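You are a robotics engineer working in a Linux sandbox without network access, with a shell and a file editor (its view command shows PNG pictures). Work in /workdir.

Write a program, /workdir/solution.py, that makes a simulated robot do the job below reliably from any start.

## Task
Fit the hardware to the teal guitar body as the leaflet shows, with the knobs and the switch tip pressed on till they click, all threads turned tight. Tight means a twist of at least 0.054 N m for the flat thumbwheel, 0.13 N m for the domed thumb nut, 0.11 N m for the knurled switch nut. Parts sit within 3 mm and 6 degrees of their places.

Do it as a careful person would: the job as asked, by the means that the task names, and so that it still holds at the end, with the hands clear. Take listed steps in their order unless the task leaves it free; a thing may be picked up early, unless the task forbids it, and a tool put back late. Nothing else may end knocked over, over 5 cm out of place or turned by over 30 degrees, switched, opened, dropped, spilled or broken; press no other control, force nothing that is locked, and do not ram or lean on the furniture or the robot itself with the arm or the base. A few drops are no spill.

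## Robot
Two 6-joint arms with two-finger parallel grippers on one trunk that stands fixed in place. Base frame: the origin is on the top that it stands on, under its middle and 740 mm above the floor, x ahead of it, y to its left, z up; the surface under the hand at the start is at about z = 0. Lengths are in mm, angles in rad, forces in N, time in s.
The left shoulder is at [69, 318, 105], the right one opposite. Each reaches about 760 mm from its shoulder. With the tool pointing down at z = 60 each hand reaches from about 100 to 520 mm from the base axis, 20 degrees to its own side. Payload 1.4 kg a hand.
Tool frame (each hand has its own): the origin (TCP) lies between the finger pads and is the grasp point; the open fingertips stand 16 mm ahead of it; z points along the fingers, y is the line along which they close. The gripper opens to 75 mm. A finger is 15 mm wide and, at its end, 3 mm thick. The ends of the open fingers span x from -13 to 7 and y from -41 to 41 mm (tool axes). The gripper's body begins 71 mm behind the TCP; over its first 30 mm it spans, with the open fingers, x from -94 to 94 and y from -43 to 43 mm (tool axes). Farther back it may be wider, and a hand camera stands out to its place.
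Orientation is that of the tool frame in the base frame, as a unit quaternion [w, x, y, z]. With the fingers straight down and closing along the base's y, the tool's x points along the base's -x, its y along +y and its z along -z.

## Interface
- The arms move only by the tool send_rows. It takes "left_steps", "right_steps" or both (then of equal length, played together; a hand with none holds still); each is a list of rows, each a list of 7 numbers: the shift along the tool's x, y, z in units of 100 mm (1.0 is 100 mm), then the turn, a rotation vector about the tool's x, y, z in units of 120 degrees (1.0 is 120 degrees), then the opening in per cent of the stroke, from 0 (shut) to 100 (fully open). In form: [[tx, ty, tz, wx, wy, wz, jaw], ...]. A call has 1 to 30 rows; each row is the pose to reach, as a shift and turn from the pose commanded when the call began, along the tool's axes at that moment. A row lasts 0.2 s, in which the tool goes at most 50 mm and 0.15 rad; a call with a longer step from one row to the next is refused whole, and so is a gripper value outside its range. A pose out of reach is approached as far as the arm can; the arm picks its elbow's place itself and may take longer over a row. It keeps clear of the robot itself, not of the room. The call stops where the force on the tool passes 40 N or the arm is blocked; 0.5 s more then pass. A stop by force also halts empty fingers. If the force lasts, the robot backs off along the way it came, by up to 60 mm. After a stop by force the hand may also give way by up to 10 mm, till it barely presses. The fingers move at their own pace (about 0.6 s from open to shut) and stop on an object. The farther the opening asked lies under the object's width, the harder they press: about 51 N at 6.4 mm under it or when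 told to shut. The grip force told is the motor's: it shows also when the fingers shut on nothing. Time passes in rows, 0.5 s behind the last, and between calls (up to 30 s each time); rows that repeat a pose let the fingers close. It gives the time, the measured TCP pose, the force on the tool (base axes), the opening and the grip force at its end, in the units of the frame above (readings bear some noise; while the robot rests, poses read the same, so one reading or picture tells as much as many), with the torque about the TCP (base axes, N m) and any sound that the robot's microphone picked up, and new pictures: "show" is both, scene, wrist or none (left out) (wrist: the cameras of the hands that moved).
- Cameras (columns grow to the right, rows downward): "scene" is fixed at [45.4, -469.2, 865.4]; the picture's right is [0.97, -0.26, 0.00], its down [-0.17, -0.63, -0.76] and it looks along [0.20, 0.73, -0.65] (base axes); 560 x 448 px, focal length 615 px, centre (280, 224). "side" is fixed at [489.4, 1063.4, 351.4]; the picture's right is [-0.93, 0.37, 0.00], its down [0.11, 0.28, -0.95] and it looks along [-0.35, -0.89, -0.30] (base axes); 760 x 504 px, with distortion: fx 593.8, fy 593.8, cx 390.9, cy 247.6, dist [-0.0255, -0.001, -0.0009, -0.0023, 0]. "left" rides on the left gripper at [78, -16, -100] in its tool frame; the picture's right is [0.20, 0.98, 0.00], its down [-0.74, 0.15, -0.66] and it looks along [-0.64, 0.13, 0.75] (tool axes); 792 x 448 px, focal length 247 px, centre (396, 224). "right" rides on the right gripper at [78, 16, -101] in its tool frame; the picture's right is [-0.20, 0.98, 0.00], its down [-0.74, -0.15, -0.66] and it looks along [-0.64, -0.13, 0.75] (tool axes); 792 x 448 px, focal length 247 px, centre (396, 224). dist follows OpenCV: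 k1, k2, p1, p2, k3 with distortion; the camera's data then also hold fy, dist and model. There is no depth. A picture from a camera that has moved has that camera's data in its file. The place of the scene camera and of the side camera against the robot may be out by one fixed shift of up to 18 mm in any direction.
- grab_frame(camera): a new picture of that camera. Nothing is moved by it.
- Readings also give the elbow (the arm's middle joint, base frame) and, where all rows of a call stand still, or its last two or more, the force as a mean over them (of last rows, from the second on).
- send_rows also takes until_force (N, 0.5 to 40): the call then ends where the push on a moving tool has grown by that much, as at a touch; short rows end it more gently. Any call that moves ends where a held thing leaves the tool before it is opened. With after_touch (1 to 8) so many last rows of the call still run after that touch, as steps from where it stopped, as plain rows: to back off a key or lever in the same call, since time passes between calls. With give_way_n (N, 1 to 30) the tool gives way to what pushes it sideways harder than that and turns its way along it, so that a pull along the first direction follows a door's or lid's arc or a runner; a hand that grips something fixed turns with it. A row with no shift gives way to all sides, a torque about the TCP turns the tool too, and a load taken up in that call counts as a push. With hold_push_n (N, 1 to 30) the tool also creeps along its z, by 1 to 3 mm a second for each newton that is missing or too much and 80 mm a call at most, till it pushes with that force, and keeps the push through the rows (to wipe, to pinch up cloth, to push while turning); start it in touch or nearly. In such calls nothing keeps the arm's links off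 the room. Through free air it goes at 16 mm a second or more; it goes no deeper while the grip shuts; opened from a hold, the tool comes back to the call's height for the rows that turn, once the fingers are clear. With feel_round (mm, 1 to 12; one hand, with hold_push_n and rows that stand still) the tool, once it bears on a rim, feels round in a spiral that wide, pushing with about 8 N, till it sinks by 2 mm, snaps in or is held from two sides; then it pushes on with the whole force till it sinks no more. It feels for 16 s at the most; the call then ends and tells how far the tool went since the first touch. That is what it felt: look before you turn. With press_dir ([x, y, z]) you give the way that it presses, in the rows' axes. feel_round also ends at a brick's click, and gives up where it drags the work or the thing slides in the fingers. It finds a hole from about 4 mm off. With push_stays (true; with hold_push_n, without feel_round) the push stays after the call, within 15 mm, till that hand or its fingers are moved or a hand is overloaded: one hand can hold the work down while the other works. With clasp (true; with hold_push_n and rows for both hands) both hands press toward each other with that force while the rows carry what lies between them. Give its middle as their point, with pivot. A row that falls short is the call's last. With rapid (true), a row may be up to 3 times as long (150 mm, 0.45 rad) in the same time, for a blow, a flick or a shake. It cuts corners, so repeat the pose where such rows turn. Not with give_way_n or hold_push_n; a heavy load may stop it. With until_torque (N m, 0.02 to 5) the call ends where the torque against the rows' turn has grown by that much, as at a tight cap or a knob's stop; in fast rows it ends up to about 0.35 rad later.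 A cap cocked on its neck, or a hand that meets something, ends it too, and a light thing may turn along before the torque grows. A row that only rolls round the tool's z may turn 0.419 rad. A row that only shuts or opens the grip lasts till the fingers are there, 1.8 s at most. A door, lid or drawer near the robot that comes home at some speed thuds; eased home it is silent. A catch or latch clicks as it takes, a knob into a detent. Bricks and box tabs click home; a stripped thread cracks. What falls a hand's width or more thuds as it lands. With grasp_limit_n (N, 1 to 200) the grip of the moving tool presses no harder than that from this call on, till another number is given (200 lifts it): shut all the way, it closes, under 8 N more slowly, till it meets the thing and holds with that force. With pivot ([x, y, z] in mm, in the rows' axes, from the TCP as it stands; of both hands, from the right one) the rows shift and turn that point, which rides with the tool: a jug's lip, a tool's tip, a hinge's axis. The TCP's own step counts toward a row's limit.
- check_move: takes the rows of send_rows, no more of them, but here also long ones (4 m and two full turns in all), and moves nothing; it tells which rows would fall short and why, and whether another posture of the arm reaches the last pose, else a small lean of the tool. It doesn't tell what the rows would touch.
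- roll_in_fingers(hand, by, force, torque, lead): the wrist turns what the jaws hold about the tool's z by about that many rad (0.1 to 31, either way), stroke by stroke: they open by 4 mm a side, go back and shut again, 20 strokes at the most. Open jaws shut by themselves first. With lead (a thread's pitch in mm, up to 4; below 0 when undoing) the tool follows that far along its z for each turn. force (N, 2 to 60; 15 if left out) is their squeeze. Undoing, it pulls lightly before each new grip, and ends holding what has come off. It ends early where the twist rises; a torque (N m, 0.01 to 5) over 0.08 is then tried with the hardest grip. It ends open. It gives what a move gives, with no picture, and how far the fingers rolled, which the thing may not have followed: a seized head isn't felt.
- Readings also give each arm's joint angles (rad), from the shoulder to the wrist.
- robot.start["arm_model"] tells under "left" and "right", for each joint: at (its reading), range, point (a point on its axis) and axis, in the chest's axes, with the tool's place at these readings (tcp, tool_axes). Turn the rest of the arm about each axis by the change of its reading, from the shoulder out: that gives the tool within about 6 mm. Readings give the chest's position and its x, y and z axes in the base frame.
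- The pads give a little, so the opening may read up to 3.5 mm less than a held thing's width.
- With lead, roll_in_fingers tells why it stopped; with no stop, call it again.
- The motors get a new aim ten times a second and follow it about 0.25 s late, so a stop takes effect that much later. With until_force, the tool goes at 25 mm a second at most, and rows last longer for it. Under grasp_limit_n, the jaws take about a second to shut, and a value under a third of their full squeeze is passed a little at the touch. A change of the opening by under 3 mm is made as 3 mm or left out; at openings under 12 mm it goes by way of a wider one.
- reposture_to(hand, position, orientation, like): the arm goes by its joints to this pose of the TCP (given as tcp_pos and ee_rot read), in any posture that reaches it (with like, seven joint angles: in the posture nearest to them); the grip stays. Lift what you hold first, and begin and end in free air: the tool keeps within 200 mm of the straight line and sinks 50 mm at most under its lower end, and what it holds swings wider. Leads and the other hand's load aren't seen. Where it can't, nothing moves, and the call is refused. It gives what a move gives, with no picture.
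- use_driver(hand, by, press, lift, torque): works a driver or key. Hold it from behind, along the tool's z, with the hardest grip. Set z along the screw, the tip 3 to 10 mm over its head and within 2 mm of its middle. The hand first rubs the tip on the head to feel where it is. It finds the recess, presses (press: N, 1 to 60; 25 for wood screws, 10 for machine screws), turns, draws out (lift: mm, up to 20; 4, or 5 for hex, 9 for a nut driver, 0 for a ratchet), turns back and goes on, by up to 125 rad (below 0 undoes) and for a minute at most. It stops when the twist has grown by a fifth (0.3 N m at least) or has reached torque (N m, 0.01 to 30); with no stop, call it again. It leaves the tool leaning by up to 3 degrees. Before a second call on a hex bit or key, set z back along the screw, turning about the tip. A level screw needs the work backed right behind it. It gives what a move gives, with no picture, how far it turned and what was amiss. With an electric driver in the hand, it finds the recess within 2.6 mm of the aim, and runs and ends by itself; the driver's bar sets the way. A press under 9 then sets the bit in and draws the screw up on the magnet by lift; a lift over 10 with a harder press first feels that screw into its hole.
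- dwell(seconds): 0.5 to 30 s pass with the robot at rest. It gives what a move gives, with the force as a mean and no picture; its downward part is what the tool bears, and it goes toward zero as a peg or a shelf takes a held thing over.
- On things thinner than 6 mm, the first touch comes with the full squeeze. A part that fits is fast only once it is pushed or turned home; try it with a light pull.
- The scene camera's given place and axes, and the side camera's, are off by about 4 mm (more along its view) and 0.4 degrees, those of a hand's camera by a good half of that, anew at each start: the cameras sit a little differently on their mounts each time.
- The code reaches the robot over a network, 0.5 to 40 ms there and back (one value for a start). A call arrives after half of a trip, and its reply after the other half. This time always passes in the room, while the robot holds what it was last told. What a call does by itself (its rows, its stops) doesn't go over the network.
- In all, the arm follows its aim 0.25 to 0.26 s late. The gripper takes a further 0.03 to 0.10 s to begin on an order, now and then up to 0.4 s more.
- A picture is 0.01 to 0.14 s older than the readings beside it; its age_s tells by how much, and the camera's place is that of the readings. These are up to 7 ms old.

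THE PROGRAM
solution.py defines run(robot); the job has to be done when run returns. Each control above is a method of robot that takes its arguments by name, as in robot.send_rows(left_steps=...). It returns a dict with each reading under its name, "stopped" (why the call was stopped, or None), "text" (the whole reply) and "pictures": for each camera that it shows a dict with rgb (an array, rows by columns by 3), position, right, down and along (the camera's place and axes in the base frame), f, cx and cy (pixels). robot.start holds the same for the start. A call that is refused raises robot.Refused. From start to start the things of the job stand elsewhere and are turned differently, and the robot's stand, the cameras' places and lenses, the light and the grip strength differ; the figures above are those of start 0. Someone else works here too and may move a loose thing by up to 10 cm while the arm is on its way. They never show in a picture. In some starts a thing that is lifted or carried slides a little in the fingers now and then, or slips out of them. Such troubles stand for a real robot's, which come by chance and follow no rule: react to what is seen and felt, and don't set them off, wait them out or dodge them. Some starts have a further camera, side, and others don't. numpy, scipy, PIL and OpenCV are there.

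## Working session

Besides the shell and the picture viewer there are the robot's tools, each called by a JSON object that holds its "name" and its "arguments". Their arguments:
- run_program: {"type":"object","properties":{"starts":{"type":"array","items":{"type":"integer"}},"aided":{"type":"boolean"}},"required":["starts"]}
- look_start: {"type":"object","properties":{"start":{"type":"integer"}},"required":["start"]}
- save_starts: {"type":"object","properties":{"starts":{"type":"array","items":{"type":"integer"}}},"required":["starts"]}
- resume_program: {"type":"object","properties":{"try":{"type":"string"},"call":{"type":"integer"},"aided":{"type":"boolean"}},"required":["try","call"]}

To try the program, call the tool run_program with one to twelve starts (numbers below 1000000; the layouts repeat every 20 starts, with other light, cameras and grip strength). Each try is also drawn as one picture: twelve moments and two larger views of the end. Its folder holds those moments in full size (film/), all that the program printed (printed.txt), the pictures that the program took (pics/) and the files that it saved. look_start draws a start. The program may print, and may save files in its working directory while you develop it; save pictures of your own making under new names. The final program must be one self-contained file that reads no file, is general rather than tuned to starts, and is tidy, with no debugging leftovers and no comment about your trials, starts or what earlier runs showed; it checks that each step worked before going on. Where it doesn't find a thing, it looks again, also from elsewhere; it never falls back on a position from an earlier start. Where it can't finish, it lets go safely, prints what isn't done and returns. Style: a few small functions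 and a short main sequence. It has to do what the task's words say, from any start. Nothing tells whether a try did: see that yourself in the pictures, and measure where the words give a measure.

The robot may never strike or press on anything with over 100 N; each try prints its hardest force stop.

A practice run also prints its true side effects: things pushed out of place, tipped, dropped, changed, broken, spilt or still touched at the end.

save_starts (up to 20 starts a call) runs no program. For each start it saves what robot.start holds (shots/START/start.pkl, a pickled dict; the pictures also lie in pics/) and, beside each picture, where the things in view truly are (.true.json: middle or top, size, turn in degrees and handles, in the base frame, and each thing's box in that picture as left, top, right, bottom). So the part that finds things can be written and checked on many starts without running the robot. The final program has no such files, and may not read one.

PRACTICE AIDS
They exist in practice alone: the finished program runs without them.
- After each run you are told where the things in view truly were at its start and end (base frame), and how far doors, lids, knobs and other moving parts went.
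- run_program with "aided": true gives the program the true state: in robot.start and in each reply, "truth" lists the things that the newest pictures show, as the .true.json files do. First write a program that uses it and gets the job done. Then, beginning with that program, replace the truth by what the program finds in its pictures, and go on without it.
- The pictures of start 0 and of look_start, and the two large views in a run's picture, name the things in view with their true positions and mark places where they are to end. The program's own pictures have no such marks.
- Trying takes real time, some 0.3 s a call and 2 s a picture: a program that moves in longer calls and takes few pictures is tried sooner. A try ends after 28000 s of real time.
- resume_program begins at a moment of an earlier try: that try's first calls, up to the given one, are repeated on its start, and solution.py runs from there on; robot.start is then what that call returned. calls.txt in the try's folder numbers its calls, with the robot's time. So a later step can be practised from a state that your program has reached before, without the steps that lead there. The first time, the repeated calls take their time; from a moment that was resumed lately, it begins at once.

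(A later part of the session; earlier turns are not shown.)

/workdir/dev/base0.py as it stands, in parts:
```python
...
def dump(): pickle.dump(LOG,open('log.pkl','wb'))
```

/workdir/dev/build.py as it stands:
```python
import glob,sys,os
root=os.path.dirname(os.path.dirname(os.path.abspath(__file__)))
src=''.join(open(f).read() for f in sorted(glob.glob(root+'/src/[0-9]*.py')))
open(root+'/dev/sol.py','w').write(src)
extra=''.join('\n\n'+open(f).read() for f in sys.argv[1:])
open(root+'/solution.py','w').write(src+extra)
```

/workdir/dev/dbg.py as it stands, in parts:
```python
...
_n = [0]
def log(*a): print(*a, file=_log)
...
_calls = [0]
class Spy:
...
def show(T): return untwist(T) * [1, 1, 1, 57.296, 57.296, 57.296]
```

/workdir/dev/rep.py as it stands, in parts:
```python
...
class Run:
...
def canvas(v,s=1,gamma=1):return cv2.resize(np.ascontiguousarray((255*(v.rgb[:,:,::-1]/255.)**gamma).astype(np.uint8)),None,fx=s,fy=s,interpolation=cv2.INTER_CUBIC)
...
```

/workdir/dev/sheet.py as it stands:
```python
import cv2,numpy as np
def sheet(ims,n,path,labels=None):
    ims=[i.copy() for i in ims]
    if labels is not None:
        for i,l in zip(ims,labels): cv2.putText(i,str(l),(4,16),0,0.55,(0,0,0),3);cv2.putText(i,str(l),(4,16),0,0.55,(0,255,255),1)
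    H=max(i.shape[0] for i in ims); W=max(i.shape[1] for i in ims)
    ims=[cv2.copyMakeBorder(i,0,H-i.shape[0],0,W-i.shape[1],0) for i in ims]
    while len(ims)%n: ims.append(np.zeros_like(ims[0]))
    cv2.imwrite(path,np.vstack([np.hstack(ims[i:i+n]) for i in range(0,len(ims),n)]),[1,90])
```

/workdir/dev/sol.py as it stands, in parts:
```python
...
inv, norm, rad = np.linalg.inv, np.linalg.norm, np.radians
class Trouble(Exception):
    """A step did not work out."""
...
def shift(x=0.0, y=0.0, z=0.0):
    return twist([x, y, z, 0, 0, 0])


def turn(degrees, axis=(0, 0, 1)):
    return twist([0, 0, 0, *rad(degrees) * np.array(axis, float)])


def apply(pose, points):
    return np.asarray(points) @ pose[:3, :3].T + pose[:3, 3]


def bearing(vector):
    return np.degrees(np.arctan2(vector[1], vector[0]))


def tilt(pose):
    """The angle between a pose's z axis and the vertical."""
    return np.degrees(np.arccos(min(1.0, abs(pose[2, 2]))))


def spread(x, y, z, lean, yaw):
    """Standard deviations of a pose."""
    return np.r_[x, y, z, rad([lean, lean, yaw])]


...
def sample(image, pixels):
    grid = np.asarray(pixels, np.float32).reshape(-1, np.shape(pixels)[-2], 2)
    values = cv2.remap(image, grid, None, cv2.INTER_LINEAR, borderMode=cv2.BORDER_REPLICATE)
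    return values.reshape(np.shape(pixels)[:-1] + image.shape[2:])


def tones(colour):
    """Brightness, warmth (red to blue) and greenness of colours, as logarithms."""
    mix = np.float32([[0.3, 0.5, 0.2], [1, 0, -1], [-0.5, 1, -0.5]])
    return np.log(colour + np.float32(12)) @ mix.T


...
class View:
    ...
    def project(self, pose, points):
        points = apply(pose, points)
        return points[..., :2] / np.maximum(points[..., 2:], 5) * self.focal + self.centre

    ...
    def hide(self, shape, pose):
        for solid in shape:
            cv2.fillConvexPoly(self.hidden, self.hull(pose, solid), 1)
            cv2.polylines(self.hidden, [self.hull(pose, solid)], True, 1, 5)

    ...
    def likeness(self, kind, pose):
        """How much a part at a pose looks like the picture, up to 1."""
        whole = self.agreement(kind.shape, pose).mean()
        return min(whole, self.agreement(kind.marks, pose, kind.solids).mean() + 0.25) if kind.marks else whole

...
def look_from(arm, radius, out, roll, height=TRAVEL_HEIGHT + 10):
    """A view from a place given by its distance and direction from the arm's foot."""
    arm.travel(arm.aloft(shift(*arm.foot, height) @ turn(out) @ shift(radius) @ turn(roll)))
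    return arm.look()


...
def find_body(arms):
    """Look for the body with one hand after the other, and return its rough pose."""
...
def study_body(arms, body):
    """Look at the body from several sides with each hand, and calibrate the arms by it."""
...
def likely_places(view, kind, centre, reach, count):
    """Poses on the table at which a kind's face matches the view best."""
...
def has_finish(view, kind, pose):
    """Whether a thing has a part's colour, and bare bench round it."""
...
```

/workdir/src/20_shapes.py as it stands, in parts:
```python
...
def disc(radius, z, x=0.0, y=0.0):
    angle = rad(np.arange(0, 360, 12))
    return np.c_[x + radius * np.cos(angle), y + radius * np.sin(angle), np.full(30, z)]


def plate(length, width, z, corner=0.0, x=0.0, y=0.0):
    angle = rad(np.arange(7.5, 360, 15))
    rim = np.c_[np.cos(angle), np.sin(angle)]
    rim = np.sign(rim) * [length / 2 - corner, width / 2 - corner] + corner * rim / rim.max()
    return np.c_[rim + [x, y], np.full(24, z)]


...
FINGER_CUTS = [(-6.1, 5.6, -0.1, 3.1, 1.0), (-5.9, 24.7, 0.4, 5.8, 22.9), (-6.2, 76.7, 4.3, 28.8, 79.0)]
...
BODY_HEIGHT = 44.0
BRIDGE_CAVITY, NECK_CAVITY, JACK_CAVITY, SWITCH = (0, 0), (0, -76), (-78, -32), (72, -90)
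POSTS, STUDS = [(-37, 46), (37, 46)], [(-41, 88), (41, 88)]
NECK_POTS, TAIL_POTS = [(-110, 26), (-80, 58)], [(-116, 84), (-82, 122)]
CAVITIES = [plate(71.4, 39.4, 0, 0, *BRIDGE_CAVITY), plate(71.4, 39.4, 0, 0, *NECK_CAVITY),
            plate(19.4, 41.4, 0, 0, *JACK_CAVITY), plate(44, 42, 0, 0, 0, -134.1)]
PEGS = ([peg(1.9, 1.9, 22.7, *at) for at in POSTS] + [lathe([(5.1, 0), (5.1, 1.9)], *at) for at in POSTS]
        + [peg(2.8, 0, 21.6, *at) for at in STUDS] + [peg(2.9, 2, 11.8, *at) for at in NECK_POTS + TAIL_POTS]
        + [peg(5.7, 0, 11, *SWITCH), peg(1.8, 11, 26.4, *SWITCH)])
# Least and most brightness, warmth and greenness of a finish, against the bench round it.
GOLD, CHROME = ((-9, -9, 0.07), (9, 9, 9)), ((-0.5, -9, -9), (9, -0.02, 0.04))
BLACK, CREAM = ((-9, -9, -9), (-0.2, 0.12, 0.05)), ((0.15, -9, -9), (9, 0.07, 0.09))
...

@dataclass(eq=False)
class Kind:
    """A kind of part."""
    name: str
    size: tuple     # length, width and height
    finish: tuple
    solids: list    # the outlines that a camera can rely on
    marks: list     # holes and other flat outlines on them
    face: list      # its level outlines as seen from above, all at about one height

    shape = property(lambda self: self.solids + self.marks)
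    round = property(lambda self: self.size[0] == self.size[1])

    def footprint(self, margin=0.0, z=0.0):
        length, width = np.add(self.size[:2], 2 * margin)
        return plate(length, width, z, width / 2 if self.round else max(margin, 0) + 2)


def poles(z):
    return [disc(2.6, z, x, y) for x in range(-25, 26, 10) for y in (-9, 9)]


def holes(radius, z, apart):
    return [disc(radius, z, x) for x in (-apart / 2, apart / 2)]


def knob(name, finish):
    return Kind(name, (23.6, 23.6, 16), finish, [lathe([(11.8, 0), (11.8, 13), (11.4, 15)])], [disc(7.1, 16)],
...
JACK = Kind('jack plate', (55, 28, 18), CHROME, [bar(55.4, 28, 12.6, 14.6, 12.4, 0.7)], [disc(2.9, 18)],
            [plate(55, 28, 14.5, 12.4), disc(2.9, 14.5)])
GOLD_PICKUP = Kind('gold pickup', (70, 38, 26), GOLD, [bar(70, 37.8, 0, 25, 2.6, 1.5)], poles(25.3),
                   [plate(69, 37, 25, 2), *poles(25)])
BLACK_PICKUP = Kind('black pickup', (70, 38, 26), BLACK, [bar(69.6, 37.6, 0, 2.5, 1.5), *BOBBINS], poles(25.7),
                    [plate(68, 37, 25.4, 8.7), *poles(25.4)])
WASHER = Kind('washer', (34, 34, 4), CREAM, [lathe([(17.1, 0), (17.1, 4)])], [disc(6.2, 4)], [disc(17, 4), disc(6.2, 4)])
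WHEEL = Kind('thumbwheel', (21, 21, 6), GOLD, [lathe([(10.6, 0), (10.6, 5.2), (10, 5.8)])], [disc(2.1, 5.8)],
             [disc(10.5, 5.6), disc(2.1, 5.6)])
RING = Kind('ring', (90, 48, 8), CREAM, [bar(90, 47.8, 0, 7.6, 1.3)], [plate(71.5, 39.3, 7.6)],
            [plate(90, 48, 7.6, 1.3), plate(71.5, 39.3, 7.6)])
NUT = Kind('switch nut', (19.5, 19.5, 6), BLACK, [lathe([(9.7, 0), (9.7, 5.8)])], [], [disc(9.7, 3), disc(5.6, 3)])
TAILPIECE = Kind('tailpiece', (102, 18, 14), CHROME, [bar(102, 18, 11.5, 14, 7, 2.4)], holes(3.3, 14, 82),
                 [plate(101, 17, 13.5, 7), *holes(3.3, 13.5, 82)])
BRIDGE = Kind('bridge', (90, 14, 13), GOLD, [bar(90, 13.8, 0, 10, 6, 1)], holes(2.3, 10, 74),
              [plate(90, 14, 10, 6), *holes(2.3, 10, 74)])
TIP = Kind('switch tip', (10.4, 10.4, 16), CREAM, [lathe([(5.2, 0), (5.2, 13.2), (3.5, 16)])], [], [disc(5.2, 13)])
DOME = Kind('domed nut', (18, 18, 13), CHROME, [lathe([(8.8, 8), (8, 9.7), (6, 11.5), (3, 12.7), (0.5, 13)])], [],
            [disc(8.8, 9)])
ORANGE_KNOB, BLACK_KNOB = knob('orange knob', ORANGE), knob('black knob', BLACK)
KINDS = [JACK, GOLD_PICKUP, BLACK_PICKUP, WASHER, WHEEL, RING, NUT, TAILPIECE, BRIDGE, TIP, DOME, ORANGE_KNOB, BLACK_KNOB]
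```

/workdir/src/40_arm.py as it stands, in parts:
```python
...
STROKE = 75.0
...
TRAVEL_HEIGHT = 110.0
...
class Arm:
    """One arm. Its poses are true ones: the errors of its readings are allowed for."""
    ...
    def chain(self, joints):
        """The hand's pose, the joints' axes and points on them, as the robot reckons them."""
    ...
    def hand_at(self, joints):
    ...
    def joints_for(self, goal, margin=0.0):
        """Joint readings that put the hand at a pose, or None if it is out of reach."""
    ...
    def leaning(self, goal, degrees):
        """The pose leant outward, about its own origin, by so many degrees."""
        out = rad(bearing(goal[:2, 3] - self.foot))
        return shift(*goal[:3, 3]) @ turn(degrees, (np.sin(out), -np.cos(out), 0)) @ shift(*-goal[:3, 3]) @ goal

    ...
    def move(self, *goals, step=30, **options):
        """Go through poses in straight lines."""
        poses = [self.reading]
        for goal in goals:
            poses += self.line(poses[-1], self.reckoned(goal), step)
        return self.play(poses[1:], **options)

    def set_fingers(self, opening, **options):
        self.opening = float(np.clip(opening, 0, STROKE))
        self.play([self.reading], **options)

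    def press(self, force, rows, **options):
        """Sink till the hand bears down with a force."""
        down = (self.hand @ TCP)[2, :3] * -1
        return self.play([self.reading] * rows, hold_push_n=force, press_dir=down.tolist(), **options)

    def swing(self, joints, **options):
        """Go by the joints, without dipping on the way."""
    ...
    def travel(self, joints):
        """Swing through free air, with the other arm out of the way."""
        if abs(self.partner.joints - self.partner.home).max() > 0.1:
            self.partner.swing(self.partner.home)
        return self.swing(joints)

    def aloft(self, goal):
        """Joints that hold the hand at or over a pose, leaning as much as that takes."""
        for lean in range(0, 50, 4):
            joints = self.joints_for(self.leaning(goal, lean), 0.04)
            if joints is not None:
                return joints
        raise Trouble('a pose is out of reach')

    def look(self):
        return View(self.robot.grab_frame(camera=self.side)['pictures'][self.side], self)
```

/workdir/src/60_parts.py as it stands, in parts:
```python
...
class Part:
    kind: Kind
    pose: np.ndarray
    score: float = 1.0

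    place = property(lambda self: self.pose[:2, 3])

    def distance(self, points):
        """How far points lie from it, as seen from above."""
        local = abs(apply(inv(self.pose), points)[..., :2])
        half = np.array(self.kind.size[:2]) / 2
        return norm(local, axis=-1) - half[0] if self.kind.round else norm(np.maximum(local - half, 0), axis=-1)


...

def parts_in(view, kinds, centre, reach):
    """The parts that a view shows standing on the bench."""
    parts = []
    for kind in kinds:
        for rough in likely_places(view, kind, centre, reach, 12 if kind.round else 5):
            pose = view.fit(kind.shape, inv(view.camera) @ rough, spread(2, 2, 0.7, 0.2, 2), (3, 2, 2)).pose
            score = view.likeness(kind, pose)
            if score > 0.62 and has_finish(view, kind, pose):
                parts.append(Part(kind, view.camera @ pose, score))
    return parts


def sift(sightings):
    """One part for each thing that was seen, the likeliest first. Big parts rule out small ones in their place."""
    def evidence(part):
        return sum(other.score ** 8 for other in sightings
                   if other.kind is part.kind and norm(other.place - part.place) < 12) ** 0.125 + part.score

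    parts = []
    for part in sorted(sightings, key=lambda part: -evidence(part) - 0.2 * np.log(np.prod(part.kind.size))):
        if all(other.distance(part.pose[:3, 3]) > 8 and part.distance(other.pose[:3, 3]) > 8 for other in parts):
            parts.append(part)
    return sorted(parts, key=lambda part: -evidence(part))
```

View /workdir/view/a.jpg

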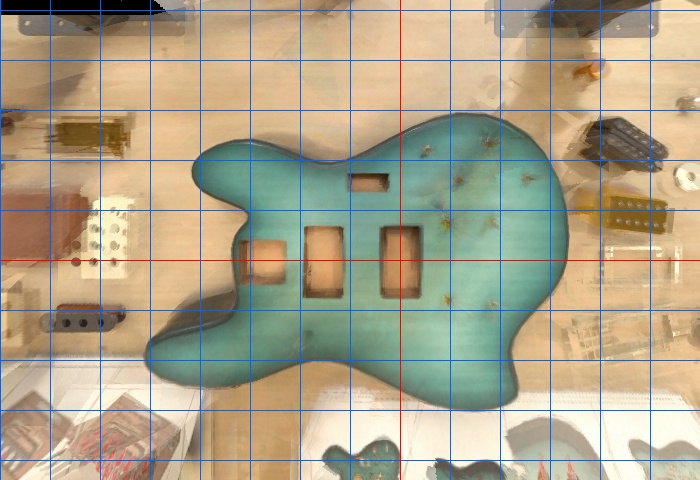

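```bash
cd /workdir && python3 - <<'E'
s=open('src/20_shapes.py').read()
s=s.replace("BRIDGE_CAVITY, NECK","""BODY_OUTLINE = np.float32([(-148, 60), (-140, 100), (-110, 142), (-60, 166), (-10, 169), (35, 151), (75, 116), (132, 119),
                           (151, 80), (141, 10), (101, -80), (127, -190), (116, -246), (88, -256), (55, -170),
                           (-45, -155), (-85, -209), (-113, -191), (-121, -145), (-98, -70)])
BRIDGE_CAVITY, NECK""",1)
s=s.replace("""    face: list      # its level outlines as seen from above, all at about one height
""","""    face: list      # its level outlines as seen from above, all at about one height
    grip: float = 0  # the height at which the fingertips hold it
""")
s=s.replace("""        return plate(length, width, z, width / 2 if self.round else max(margin, 0) + 2)
""","""        return plate(length, width, z, width / 2 if self.round else max(margin, 0) + 2)

    def volume(self):
        return np.vstack([self.footprint(), self.footprint(0, self.size[2])])
""")
s=s.replace("[plate(55, 28, 14.5, 12.4), disc(2.9, 14.5)])","[plate(55, 28, 14.5, 12.4), disc(2.9, 14.5)], grip=10)")
s=s.replace("[plate(69, 37, 25, 2), *poles(25)])","[plate(69, 37, 25, 2), *poles(25)], grip=15)")
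s=s.replace("[plate(68, 37, 25.4, 8.7), *poles(25.4)])","[plate(68, 37, 25.4, 8.7), *poles(25.4)], grip=15)")
s=s[:s.index('KINDS = [')]+'''

@dataclass(eq=False)
class Step:
    """A part and its place on the body."""
    kind: Kind
    at: tuple
    entry: float        # the height of its foot where it meets its peg or rim
    seat: float         # and where it is home
    yaw: float = 0
    torque: float = 0   # N m that make its thread tight
    clicks: bool = False

    def pose(self, height):
        return shift(*self.at, height) @ turn(self.yaw)


LEAFLET = [Step(JACK, JACK_CAVITY, 0, -12.6, yaw=90), Step(GOLD_PICKUP, BRIDGE_CAVITY, 0, -17),
           Step(BLACK_PICKUP, NECK_CAVITY, 0, -17),
           Step(WASHER, SWITCH, 11, 0), *[Step(WHEEL, at, 22.7, 1.9, torque=0.054) for at in POSTS],
           *[Step(RING, at, 8, 0) for at in (BRIDGE_CAVITY, NECK_CAVITY)],
           Step(NUT, SWITCH, 11, 4, torque=0.11), Step(TAILPIECE, (0, 88), 21.6, 0), Step(BRIDGE, (0, 46), 22.7, 7.7),
           Step(TIP, SWITCH, 26.4, 15, clicks=True), *[Step(DOME, at, 21.6, 14, torque=0.13) for at in STUDS],
           *[Step(ORANGE_KNOB, at, 11.8, 2, clicks=True) for at in NECK_POTS],
           *[Step(BLACK_KNOB, at, 11.8, 2, clicks=True) for at in TAIL_POTS]]
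KINDS = list({step.kind: None for step in LEAFLET})
'''
open('src/20_shapes.py','w').write(s)
s=open('src/60_parts.py').read()
s=s.replace("    place = property(lambda self: self.pose[:2, 3])\n","    place = property(lambda self: self.pose[:2, 3])\n    shape = property(lambda self: [apply(self.pose, solid) for solid in self.kind.shape])\n")
open('src/60_parts.py','w').write(s)
E
cat > src/70_fetch.py <<'E'


# ------------------------------------------------------------------ fetching parts

# Where the left hand looks for parts from: distance and direction from the arm's foot, and roll.
STATIONS = [(240, -65, 0), (330, -35, 0), (220, -20, 0), (380, -5, 0), (230, 15, 0), (380, 20, 0), (340, 42, 0),
            (240, 55, 0), (200, 60, 90), (230, 25, 90), (210, -10, 90), (210, -50, 90)]
HOVER = 36.0


@dataclass
class Bench:
    """What is known of the workplace."""
    arms: list
    body: np.ndarray
    loose: list = field(default_factory=list)    # parts on the bench
    fitted: list = field(default_factory=list)   # parts on the body, in the body's frame

    def from_body(self, points):
        """How far points lie from the body, as seen from above."""
        return np.array([-cv2.pointPolygonTest(BODY_OUTLINE, (x, y), True) for x, y, _ in apply(inv(self.body), points)])

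    def room(self, hand, opening, but):
        """The least distance between a hand and the things round it."""
        corners = [(x, side * (opening / 2 + y), z) for side in (1, -1) for front, back, inner, outer, z in FINGER_CUTS
                   for x, y in ((front, inner), (front, outer), (back, inner))]
        corners = np.reshape(corners, (2, 3, 3, 3))
        points = np.concatenate([corners[:, k] + share * (corners[:, k + 1] - corners[:, k])
                                 for k in (0, 1) for share in (0, 0.33, 0.66)]).reshape(-1, 3)
        points = apply(hand, np.vstack([points, [(x, y, 86) for x in (-94, 94) for y in (-45, 45)]]))
        gaps = [np.maximum(part.distance(points), points[:, 2] - part.kind.size[2]) for part in self.loose if part is not but]
        gaps.append(np.maximum(self.from_body(points), points[:, 2] - BODY_HEIGHT))
        x, y, _ = apply(inv(self.body), points).T
        gaps.append(np.maximum(168 + 0.58 * points[:, 2] - x, y - 335))
        return np.min(gaps)


def survey(bench, kinds, round_number=0):
    """Look over the bench for parts; every round looks from other places."""
    arm, sightings = bench.arms[0], []
    arm.opening = STROKE
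    for radius, out, roll in STATIONS:
        view = look_from(arm, radius + 25 * np.sin(2 * round_number), out + 9 * np.sin(round_number), roll)
        sightings += parts_in(view, kinds, apply(arm.hand, [10, 0, 0])[:2], 200)
    bench.loose = sift(sightings + [part for part in bench.loose if part.kind not in kinds])


def find(bench, kind):
    for round_number in range(1, 5):
        for part in bench.loose:
            if part.kind is kind:
                return part
        survey(bench, KINDS, round_number)
    raise Trouble(f'the {kind.name} was not found')


def opening_for(kind):
    return kind.size[1] + 14


def least_lean(arm, hand):
    """The leans, outward or inward, at which the arm gets at a pose and over it, smallest first."""
    inward = norm(hand[:2, 3] - arm.foot) < 280
    for lean in range(0, 37, 4):
        leant = arm.leaning(hand, -lean if inward else lean)
        if all(arm.joints_for(shift(z=height) @ leant, 0.03) is not None for height in (0, HOVER)):
            yield lean, leant
            if not inward:
                return


def choose_grip(bench, arm, part):
    """The best pose of the hand for taking a part, with its fingertips on the bench; or None."""
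    kind, choices = part.kind, []
    for roll, along in itertools.product(range(0, 360, 15 if kind.round else 180), (0, -25, 25)[:3 if kind.size[0] > 3 * kind.size[1] else 1]):
        upright = part.pose @ shift(along) @ turn(roll)
        away = abs((bearing(upright[:3, 0]) - bearing(part.place - arm.foot) + 180) % 360 - 180)
        for lean, hand in least_lean(arm, upright) if away < 118 else ():
            sideways = np.degrees(np.arcsin(abs(hand[2, 1])))
            crowding = max(0, 7 - bench.room(hand, opening_for(kind), part))
            choices.append((lean + (3 if kind.round else 0.5) * sideways + 4 * crowding + abs(along) / 4 + away / 60, hand))
    for _, hand in sorted(choices, key=lambda choice: choice[0]):
        if arm.allows(shift(z=HOVER) @ hand, hand):
            return hand
    return None


def steer(arm, aim, sight, heights):
    """Come down toward a pose on a slant, so that no joint turns back, correcting by sight at every stop."""
    for height in heights:
        goal = aim()
        slant = apply(turn(bearing(goal[:2, 3] - arm.foot)), [0, 0.3 * (height - heights[-1]), height])
        goal = shift(*slant) @ goal
        arm.move(goal, step=np.clip(norm(goal[:3, 3] - arm.hand[:3, 3]) / 4, 2.5, 30))
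        sight(arm.look())
        log('    off', show(inv(shift(*slant) @ aim()) @ arm.hand))


def upright(pose):
    return shift(*pose[:3, 3]) @ turn(bearing(pose[:3, 0]))


def take(bench, arm, part, hand):
    """Pick a part up. Returns its pose in the hand."""
    kind, grip = part.kind, inv(upright(part.pose)) @ hand

    def sight(view):
        if arm.hand[2, 3] - part.pose[2, 3] > HOVER - 8:
            near = [seen for seen in parts_in(view, [kind], part.place, 50) if norm(seen.place - part.place) < 35]
            if not near:
                raise Trouble(f'the {kind.name} is no longer where it was')
            best = max(near, key=lambda seen: seen.score).pose
            part.pose = shift(*best[:3, 3]) @ turn(bearing(part.pose[:3, 0]) if kind.round else nearest_yaw(best, part.pose))
        fit = view.fit(kind.shape, inv(view.camera) @ part.pose, spread(3, 3, 2, 0.3, 0.01 if kind.round else 2))
        log('    part', show(view.camera @ fit.pose), 'like %.2f' % view.likeness(kind, fit.pose))
        if view.likeness(kind, fit.pose) < 0.4:
            raise Trouble(f'the {kind.name} is no longer where it was')
        part.pose = upright(view.camera @ fit.pose)

    arm.opening = opening_for(kind)
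    arm.travel(arm.aloft(shift(z=TRAVEL_HEIGHT) @ hand))
    bench.loose.remove(part)
    steer(arm, lambda: part.pose @ grip, sight, (HOVER, 20, 8))
    arm.press(3, 7)
    log('    landed', show(inv(part.pose @ grip) @ arm.hand))
    part.pose[2, 3] = apply(arm.hand, [[-6, 0, 0], [6, 0, 0]])[:, 2].min()
    if kind.grip:
        arm.move(shift(z=kind.grip) @ arm.hand, step=5)
    arm.set_fingers(0)
    if abs(arm.gap + 1.5 - kind.size[1]) > 3.5:
        raise Trouble(f'the fingers missed the {kind.name}')
    held = inv(arm.hand) @ part.pose
    held[1, 3] = 0
    held = see_held(arm, arm.look(), kind, held, spread(2, 2, 0.3, 0.5, 3))
    arm.move(shift(z=HOVER) @ arm.hand)
    return see_held(arm, arm.look(), kind, held, spread(1, 1, 1, 3, 2))


def nearest_yaw(pose, like):
    """The bearing of a pose's long side, taken the way round that is nearer to another pose's."""
    return bearing(like[:3, 0]) + (bearing(pose[:3, 0]) - bearing(like[:3, 0]) + 90) % 180 - 90


def see_held(arm, view, kind, held, doubt):
    """Where a part lies in the hand."""
    fit = view.fit(kind.shape, inv(arm.mount) @ held, doubt, (5, 4, 3, 2, 2))
    log('    held', show(arm.mount @ fit.pose), 'like %.2f sup %.2f' % (view.likeness(kind, fit.pose), fit.support))
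    return arm.mount @ fit.pose


def carry(arm, hand):
    """Lift the hand and take it over a pose."""
    arm.swing(arm.aloft(shift(z=TRAVEL_HEIGHT - arm.hand[2, 3]) @ arm.hand))
    arm.travel(arm.aloft(shift(z=TRAVEL_HEIGHT - hand[2, 3]) @ hand))


def let_go(arm, kind):
    arm.set_fingers(opening_for(kind) - 5)
    arm.swing(arm.aloft(shift(z=30) @ arm.hand))
    arm.swing(arm.aloft(shift(z=TRAVEL_HEIGHT - arm.hand[2, 3]) @ arm.hand))


def hand_over(bench, giver, taker, kind, held):
    """Stand a held part on a free spot of the bench where the other arm can take it."""
    choices = []
    for x, y, yaw in itertools.product(range(110, 360, 20), range(-140, 520, 20), range(0, 360, 30)):
        pose = shift(x, y) @ turn(yaw)
        spans = [norm(pose[:2, 3] - arm.foot) for arm in (giver, taker)]
        if 200 < min(spans) and max(spans) < 425 and np.hypot(x, y) > 135:
            rim = apply(pose, kind.footprint()[::2])
            free = min([bench.from_body(rim).min()] + [part.distance(rim).min() for part in bench.loose])
            choices.append((max(spans) / 20 - min(free, 35), pose))
    for _, pose in sorted(choices, key=lambda choice: choice[0]):
        hand, part = pose @ inv(held), Part(kind, pose)
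        if (giver.joints_for(shift(z=HOVER) @ hand, 0.05) is not None and bench.room(hand, opening_for(kind), None) > 10
                and giver.allows(shift(z=HOVER) @ hand, hand) and is_upright(choose_grip(bench, taker, part))):
            carry(giver, hand)
            giver.move(shift(z=HOVER) @ hand, shift(z=12) @ hand)
            giver.press(3, 8)
            part.pose = shift(*(giver.hand @ held)[:2, 3]) @ turn(bearing(pose[:3, 0]))
            let_go(giver, kind)
            bench.loose.insert(0, part)
            return
    raise Trouble('there is no free spot on the bench')


def is_upright(hand):
    return hand is not None and tilt(hand) < 2
E
cat > src/80_fit.py <<'E'


# ------------------------------------------------------------------ fitting parts to the body

def see_body(bench, arm, view):
    """Correct the arm's idea of its pose by the body's features in a view."""
    screens = [apply(part.pose, part.kind.volume()) for part in bench.fitted]
    shape = CAVITIES + PEGS + [solid for part in bench.fitted if part.kind.round for solid in part.shape[:1]]
    centre = shift(*apply(inv(bench.body), arm.hand[:3, 3]))
    shape, screens = ([apply(inv(centre), solid) for solid in solids] for solids in (shape, screens))
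    fit = view.fit(shape, inv(view.camera) @ bench.body @ centre, spread(2, 2, 1.5, 0.4, 0.5), (6, 4, 3, 2, 2), screens, True)
    seen = bench.body @ centre @ inv(fit.pose) @ inv(arm.mount)
    log('    body', show(inv(arm.hand) @ seen), 'edges %d sup %.2f' % (fit.edges, fit.support))
    arm.drift = seen @ inv(arm.hand_at(arm.joints))
    view.camera = seen @ arm.mount


def placing(bench, arm, step, held):
    """The best turn of a held part about the vertical for putting it in its place, and how easily the arm gets there."""
    choices = []
    for yaw in range(0, 360, 10 if step.kind.round else 180):
        hand = bench.body @ step.pose(step.entry + 12) @ turn(yaw) @ inv(held)
        joints = arm.joints_for(hand) if hand[:2, 0] @ (hand[:2, 3] - arm.foot) > -0.5 * norm(hand[:2, 3] - arm.foot) else None
        if joints is not None:
            choices.append((np.minimum((joints - arm.limits[:, 0]).min(), (arm.limits[:, 1] - joints).min()), yaw))
    return max(choices, default=(-1, 0))


def insert(bench, arm, step, held):
    """Carry a part to its place and let it down there."""
    kind = step.kind
    ease, yaw = placing(bench, arm, step, held)
    log('    ease', ease, yaw)

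    def aim():
        return bench.body @ step.pose(step.entry) @ turn(yaw) @ inv(held)

    def sight(view):
        nonlocal held
        held = see_held(arm, view, kind, held, spread(0.3, 0.3, 0.2, 0.3, 0.3))
        view.hide([kind.volume()], inv(arm.mount) @ held)
        see_body(bench, arm, view)

    carry(arm, aim())
    arm.swing(arm.aloft(shift(z=28) @ aim()))
    sight(arm.look())
    steer(arm, aim, sight, (14, 8, 3))
    for feel in (0, 0, 4):
        arm.press(6, 8, **({'feel_round': feel} if feel else {}))
        at = inv(bench.body @ step.pose(0) @ turn(yaw)) @ arm.hand @ held
        log('    at', show(at))
        if at[2, 3] < step.entry - 3: break
    arm.press(6, 8)
    sight(arm.look())
    log('    at', show(inv(bench.body @ step.pose(0) @ turn(yaw)) @ arm.hand @ held))
    return held


def fit_part(bench, step):
    kind = step.kind
    level = shift(z=-kind.grip)
    arm = max(bench.arms, key=lambda arm: min(placing(bench, arm, step, level)[0], 0.08 if arm.side == 'left' else 0.07))
    for _ in range(3):
        part = find(bench, kind)
        hand = choose_grip(bench, arm, part)
        if is_upright(hand):
            break
        giver = bench.arms[0]
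        hand_over(bench, giver, arm, kind, take(bench, giver, part, choose_grip(bench, giver, part)))
    held = insert(bench, arm, step, take(bench, arm, part, hand))
    checkpoint(bench, step, arm, held)
    finish(bench, arm, step, held)


def finish(bench, arm, step, held):
    kind = step.kind
    if step.torque:
        for _ in range(2):
            arm.reply = arm.robot.roll_in_fingers(hand=arm.side, by=15, torque=step.torque * 1.5, lead=1)
            log('    at', show(inv(bench.body @ step.pose(0)) @ arm.hand @ held)); arm.look()
    if step.clicks:
        arm.press(25, 10)
        log('    at', show(inv(bench.body @ step.pose(0)) @ arm.hand @ held))
    let_go(arm, kind)
    view = arm.look()
    bench.fitted.append(Part(kind, step.pose(step.seat)))
    see_body(bench, arm, view)
    fit = view.fit(kind.shape, inv(view.camera) @ bench.body @ step.pose(step.seat), spread(1, 1, 3, 1, 1))
    log('    sits', show(inv(bench.body @ step.pose(0)) @ view.camera @ fit.pose), 'like %.2f' % view.likeness(kind, fit.pose))
E
python3 - <<'E'
s=open('/workdir/src/40_arm.py').read()
s=s.replace("    def set_fingers(self","""    def allows(self, *goals):
        \"\"\"Whether the robot would go through these poses, after rising over the first.\"\"\"
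        over = self.chain(self.aloft(shift(z=TRAVEL_HEIGHT - goals[0][2, 3]) @ goals[0]))[0]
        rows = self.rows(self.reading, [over, *map(self.reckoned, goals)])
        text = self.robot.check_move(**{self.side + '_steps': rows})['text']
        log('    check', text[:300])
        return 'every row is in reach' in text

    def set_fingers(self""")
open('/workdir/src/40_arm.py','w').write(s)
E
cat >> dev/dbg.py <<'E'
def dump_state(bench, extra):
    P = lambda parts: [(p.kind.name, p.pose, p.score) for p in parts]
    return dict(body=bench.body, loose=P(bench.loose), fitted=P(bench.fitted), extra=extra,
                arms=[{k: v for k, v in a.__dict__.items() if k not in ('robot', 'partner', 'reply')} for a in bench.arms])
def checkpoint(bench, step, arm=None, held=None):
    pickle.dump(dump_state(bench, (LEAFLET.index(step), arm and arm.side, held)), open(f'ck{_calls[0]:04d}.pkl', 'wb'))
    log('CHECKPOINT', _calls[0], LEAFLET.index(step), step.kind.name, 'held' if arm else '')
def restore(robot, name, call):
    d = glob.glob(f'/workdir/runs/{name}*')[0]; s = pickle.load(open(f'{d}/ck{call:04d}.pkl', 'rb')); KN = {k.name: k for k in KINDS}
    for f in ('start.pkl', 'cal.pkl'): open(f, 'wb').write(open(f'{d}/{f}', 'rb').read())
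    arms = []
    for state in s['arms']:
        a = Arm.__new__(Arm); a.__dict__.update(state); a.robot, a.reply = robot, robot.start; arms.append(a)
    arms[0].partner, arms[1].partner = arms[::-1]; _calls[0] = call
    P = lambda parts: [Part(KN[n], p, sc) for n, p, sc in parts]
    return Bench(arms, s['body'], P(s['loose']), P(s['fitted'])), s['extra']
def setup(robot):
    pickle.dump({k: v for k, v in robot.start.items() if k != 'pictures'} | {'pictures': {s: robot.start['pictures'][s] for s in ('left', 'right')}}, open('start.pkl', 'wb'))
    arms = [Arm(robot, s) for s in ('left', 'right')]
    arms[0].partner, arms[1].partner = arms[::-1]
    body = study_body(arms[::-1], find_body(arms)); log('body', show(body))
    pickle.dump((body, [(a.errors, a.mount) for a in arms], _n[0]), open('cal.pkl', 'wb'))
    bench = Bench(arms, body); survey(bench, KINDS)
    for p in bench.loose: log(p.kind.name, show(p.pose), p.score)
    return bench
E
cat > dev/e_mech.py <<'E'
def run(robot):
    robot = Spy(robot)
    bench = setup(robot)
    try:
        for step in LEAFLET[:5]:
            checkpoint(bench, step)
            fit_part(bench, step)
    except Exception: log(traceback.format_exc())
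E
cd dev && python3 build.py dbg.py e_mech.py
```

```text
(no output)
```

{"name": "run_program", "arguments": {"starts": [0]}}

```text
start 0: the program ran to its end; ended at 86 s after 56 calls; force stops 0; side effects: none; picture: runs/014_start0/film.png
truly, at the start (base frame, mm): open black pickup middle [230.0, 325.0, 13.0], turned -34.0 degrees; cream pickup ring middle [375.0, 330.0, 4.0], turned 0.0 degrees; covered gold pickup middle [306.0, 317.0, 13.0], turned -7.0 degrees; cream pickup ring middle [455.0, 327.0, 4.0], turned 12.0 degrees; saddle bridge middle [495.0, 496.0, 7.0], turned -2.0 degrees; tailpiece middle [549.0, 496.0, 7.0], turned 5.0 degrees; jack plate middle [441.0, 422.0, 9.0], turned -64.0 degrees; cream switch washer middle [271.0, 415.0, 2.0], turned -67.0 degrees; flat thumbwheel middle [151.0, 505.0, 3.0], turned -61.0 degrees; domed thumb nut middle [251.0, 536.0, 7.0], turned -86.0 degrees; flat thumbwheel middle [210.0, 513.0, 3.0], turned -62.0 degrees; domed thumb nut middle [176.0, 430.0, 7.0], turned -87.0 degrees; black knob middle [294.0, 551.0, 8.0], turned -86.0 degrees; black knob middle [359.0, 473.0, 8.0], turned -71.0 degrees; orange knob middle [288.0, 484.0, 8.0], turned -87.0 degrees; orange knob middle [140.0, 306.0, 8.0], turned -126.0 degrees
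truly, at the end (base frame, mm): open black pickup middle [230.0, 325.0, 13.0], turned -34.0 degrees; cream pickup ring middle [375.0, 330.0, 4.0], turned 0.0 degrees; covered gold pickup middle [306.0, 317.0, 13.0], turned -7.0 degrees; cream pickup ring middle [455.0, 327.0, 4.0], turned 12.0 degrees; saddle bridge middle [495.0, 496.0, 7.0], turned -2.0 degrees; tailpiece middle [549.0, 496.0, 7.0], turned 5.0 degrees; jack plate middle [441.0, 422.0, 9.0], turned -64.0 degrees; cream switch washer middle [271.0, 415.0, 2.0], turned -67.0 degrees; flat thumbwheel middle [151.0, 505.0, 3.0], turned -61.0 degrees; domed thumb nut middle [251.0, 536.0, 7.0], turned -86.0 degrees; flat thumbwheel middle [210.0, 513.0, 3.0], turned -62.0 degrees; domed thumb nut middle [176.0, 430.0, 7.0], turned -87.0 degrees; black knob middle [294.0, 551.0, 8.0], turned -86.0 degrees; black knob middle [359.0, 473.0, 8.0], turned -71.0 degrees; orange knob middle [288.0, 484.0, 8.0], turned -87.0 degrees; orange knob middle [140.0, 306.0, 8.0], turned -126.0 degrees
```

```bash
cd /workdir && sed -n '/view 25/,$p' runs/014_start0/log.txt | cut -c1-330 | tail -50
```

```text
  [view 25]
washer [267.79 416.27  -0.64   0.01   0.03   0.11] 0.9683756401464773
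switch nut [382.69 423.89  -0.08   0.     0.02  -0.09] 0.9640293253249479
thumbwheel [208.79 515.73  -0.01  -0.    -0.    -0.  ] 0.9450052314890613
black knob [358.9  471.3   -0.3    0.01   0.    -0.1 ] 0.9504586309282724
orange knob [137.13 308.52  -0.36   0.01   0.02  -0.1 ] 0.9566868197346341
thumbwheel [149.49 508.4   -0.06   0.     0.    -0.04] 0.9596673609130022
orange knob [286.26 484.13  -0.19   0.01   0.01   0.01] 0.9606879812194289
black knob [293.16 552.07  -0.15   0.     0.     0.01] 0.9361119493080081
gold pickup [306.92 317.41  -0.42   0.    -0.    82.52] 0.9383036526855637
ring [455.   324.26  -0.09   0.05   0.01 101.03] 0.9443208172551695
ring [376.02 330.23  -0.03   0.02   0.01  89.25] 0.9249706050938765
domed nut [248.14 537.15   0.15   0.    -0.     0.06] 0.9003156112223252
black pickup [230.63 325.86   0.54   0.04  -0.1   55.73] 0.8770162446442474
jack plate [438.1  420.76   0.     0.03   0.02 115.16] 0.9011327566724524
tailpiece [548.11 492.41   0.1   -0.02   0.02  93.31] 0.9230885350430287
bridge [494.94 493.44  -0.21  -0.02   0.02  86.16] 0.9008138159422437
domed nut [174.65 434.58   0.15   0.01   0.     0.02] 0.8202839072746493
switch tip [155.6  204.04  -0.11   0.01   0.    -0.04] 0.6615530559474619
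CHECKPOINT 52 0 jack plate 
    check every row is in reach
  #54 t=84.4 rows l n=14  tcp=[434.7, 425.7, 128.2] F=[-0.5, -1.0, -0.5] M=[0.04, 0.01, 0.05] gap=42.1 g=0.1 
  #55 t=85.8 rows l n=4  tcp=[436.5, 432.4, 50.6] F=[-0.6, -0.6, 0.8] M=[-0.03, 0.02, -0.05] gap=42.1 g=0.1 
  [view 26]
Traceback (most recent call last):
  File "solution.py", line 1067, in run
    fit_part(bench, step)
    ~~~~~~~~^^^^^^^^^^^^^
  File "solution.py", line 983, in fit_part
    held = insert(bench, arm, step, take(bench, arm, part, hand))
                                    ~~~~^^^^^^^^^^^^^^^^^^^^^^^^
  File "solution.py", line 848, in take
    steer(arm, lambda: part.pose @ grip, sight, (HOVER, 20, 8))
    ~~~~~^^^^^^^^^^^^^^^^^^^^^^^^^^^^^^^^^^^^^^^^^^^^^^^^^^^^^^
  File "solution.py", line 820, in steer
    sight(arm.look())
    ~~~~~^^^^^^^^^^^^
  File "solution.py", line 836, in sight
    raise Trouble(f'the {kind.name} is no longer where it was')
<run_path>.Trouble: the jack plate is no longer where it was
```

```bash
cd /workdir/dev && cat > vw.py <<'E'
from rep import *
# usage: vw.py run k1 k2 ... : crops round the fingertips
R=Run(sys.argv[1]);ims=[];ks=[int(k) for k in sys.argv[2:]]
for k in ks:
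    v=R.view(k);im=canvas(v,2,.75);u=v.project(inv(v.arm.mount),[0,0,0])*2
    ims.append(cv2.getRectSubPix(im,(400,340),(float(u[0]),float(u[1])+20)))
sheet(ims,min(4,len(ks)),'../view/a.jpg',[str(k) for k in ks])
E
python3 vw.py 014 26
```

```text
(no output)
```

View /workdir/view/a.jpg

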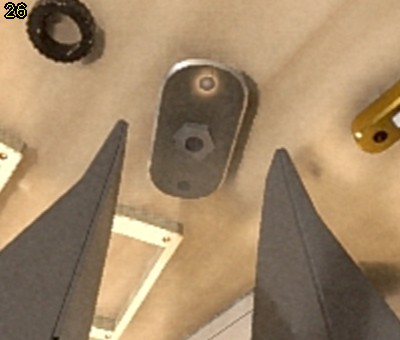

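```bash
cd /workdir/dev && python3 - <<'E'
from rep import *
R=Run('014');v=R.view(26);kind=JACK
for rough in likely_places(v,kind,(438,421),50,5):
    f=v.fit(kind.shape, inv(v.camera) @ rough, spread(2, 2, 0.7, 0.2, 2), (3, 2, 2));print(show(v.camera@f.pose),v.likeness(kind,f.pose),has_finish(v,kind,f.pose))
    u=v.project(f.pose,[[12,5,14],[0,20,0],[0,-20,0]]);print(tones(sample(v.image,u)),v.bench_tones)
E
```

```text
[441.39 419.5   -0.43   0.03   0.   112.3 ] 0.7728980035286293 False
[[4.07 0.41 0.03]
 [4.98 0.5  0.05]
 [4.48 0.6  0.05]] [5.11 0.56 0.05]
```

```bash
cd /workdir && python3 - <<'E'
s=open('src/60_parts.py').read()
a=s.index('def parts_in');b=s.index('def sift')
s=s[:a]+'''def matches(view, kind, centre, reach):
    """Things on the bench that have the outlines of a kind of part."""
    for rough in likely_places(view, kind, centre, reach, 12 if kind.round else 5):
        pose = view.fit(kind.shape, inv(view.camera) @ rough, spread(2, 2, 0.7, 0.2, 2), (3, 2, 2)).pose
        yield Part(kind, view.camera @ pose, view.likeness(kind, pose))


def parts_in(view, kinds, centre, reach):
    """The parts that a view shows standing on the bench."""
    return [part for kind in kinds for part in matches(view, kind, centre, reach)
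            if part.score > 0.62 and has_finish(view, kind, inv(view.camera) @ part.pose)]


'''+s[b:]
open('src/60_parts.py','w').write(s)
s=open('src/70_fetch.py').read()
s=s.replace("near = [seen for seen in parts_in(view, [kind], part.place, 50) if norm(seen.place - part.place) < 35]","near = [seen for seen in matches(view, kind, part.place, 90) if norm(seen.place - part.place) < 25]")
open('src/70_fetch.py','w').write(s)
s=open('src/20_shapes.py').read()
s=s.replace("((-0.5, -9, -9), (9, -0.02, 0.04))","((-1, -9, -9), (9, -0.02, 0.04))")
open('src/20_shapes.py','w').write(s)
E
cat > dev/e_res.py <<'E'
def run(robot):
    robot = Spy(robot)
    bench, (k, side, held) = restore(robot, RUN, CALL)
    try:
        if side:
            finish(bench, next(a for a in bench.arms if a.side == side), LEAFLET[k], held); k += 1
        for step in LEAFLET[k:UPTO]:
            checkpoint(bench, step)
            fit_part(bench, step)
        checkpoint(bench, LEAFLET[min(UPTO, 17)])
    except Exception: log(traceback.format_exc())
E
cat > dev/res.sh <<'E'
# usage: res.sh RUN CALL UPTO [file]
cd /workdir/dev; echo "RUN, CALL, UPTO = '$1', $2, $3" > /tmp/par.py; python3 build.py dbg.py /tmp/par.py ${4:-e_res.py}
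E
bash dev/res.sh 014 52 5
```

```text
(no output)
```

{"name": "resume_program", "arguments": {"try": "014_start0", "call": 52}}

```text
start 0: the program ran to its end; ended at 227 s after 136 calls; force stops 0; side effects: none; picture: runs/015_start0/film.png
truly, at the start (base frame, mm): open black pickup middle [230.0, 325.0, 13.0], turned -34.0 degrees; cream pickup ring middle [375.0, 330.0, 4.0], turned 0.0 degrees; covered gold pickup middle [306.0, 317.0, 13.0], turned -7.0 degrees; cream pickup ring middle [455.0, 327.0, 4.0], turned 12.0 degrees; saddle bridge middle [495.0, 496.0, 7.0], turned -2.0 degrees; tailpiece middle [549.0, 496.0, 7.0], turned 5.0 degrees; jack plate middle [441.0, 422.0, 9.0], turned -64.0 degrees; cream switch washer middle [271.0, 415.0, 2.0], turned -67.0 degrees; flat thumbwheel middle [151.0, 505.0, 3.0], turned -61.0 degrees; domed thumb nut middle [251.0, 536.0, 7.0], turned -86.0 degrees; flat thumbwheel middle [210.0, 513.0, 3.0], turned -62.0 degrees; domed thumb nut middle [176.0, 430.0, 7.0], turned -87.0 degrees; black knob middle [294.0, 551.0, 8.0], turned -86.0 degrees; black knob middle [359.0, 473.0, 8.0], turned -71.0 degrees; orange knob middle [288.0, 484.0, 8.0], turned -87.0 degrees; orange knob middle [140.0, 306.0, 8.0], turned -126.0 degrees
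truly, at the end (base frame, mm): open black pickup middle [345.0, -10.0, 42.0], turned -90.0 degrees; cream pickup ring middle [375.0, 330.0, 4.0], turned 0.0 degrees; covered gold pickup middle [345.0, 65.0, 42.0], turned -90.0 degrees; cream pickup ring middle [455.0, 327.0, 4.0], turned 12.0 degrees; saddle bridge middle [495.0, 496.0, 7.0], turned -2.0 degrees; tailpiece middle [549.0, 496.0, 7.0], turned 5.0 degrees; jack plate middle [269.0, 36.0, 52.0], turned -89.0 degrees; cream switch washer middle [284.0, 135.0, 45.0], turned -84.0 degrees; flat thumbwheel middle [151.0, 505.0, 3.0], turned -61.0 degrees; domed thumb nut middle [251.0, 536.0, 7.0], turned -86.0 degrees; flat thumbwheel middle [210.0, 513.0, 3.0], turned -62.0 degrees; domed thumb nut middle [176.0, 430.0, 7.0], turned -87.0 degrees; black knob middle [294.0, 551.0, 8.0], turned -86.0 degrees; black knob middle [359.0, 473.0, 8.0], turned -71.0 degrees; orange knob middle [288.0, 484.0, 8.0], turned -87.0 degrees; orange knob middle [140.0, 306.0, 8.0], turned -126.0 degrees
```

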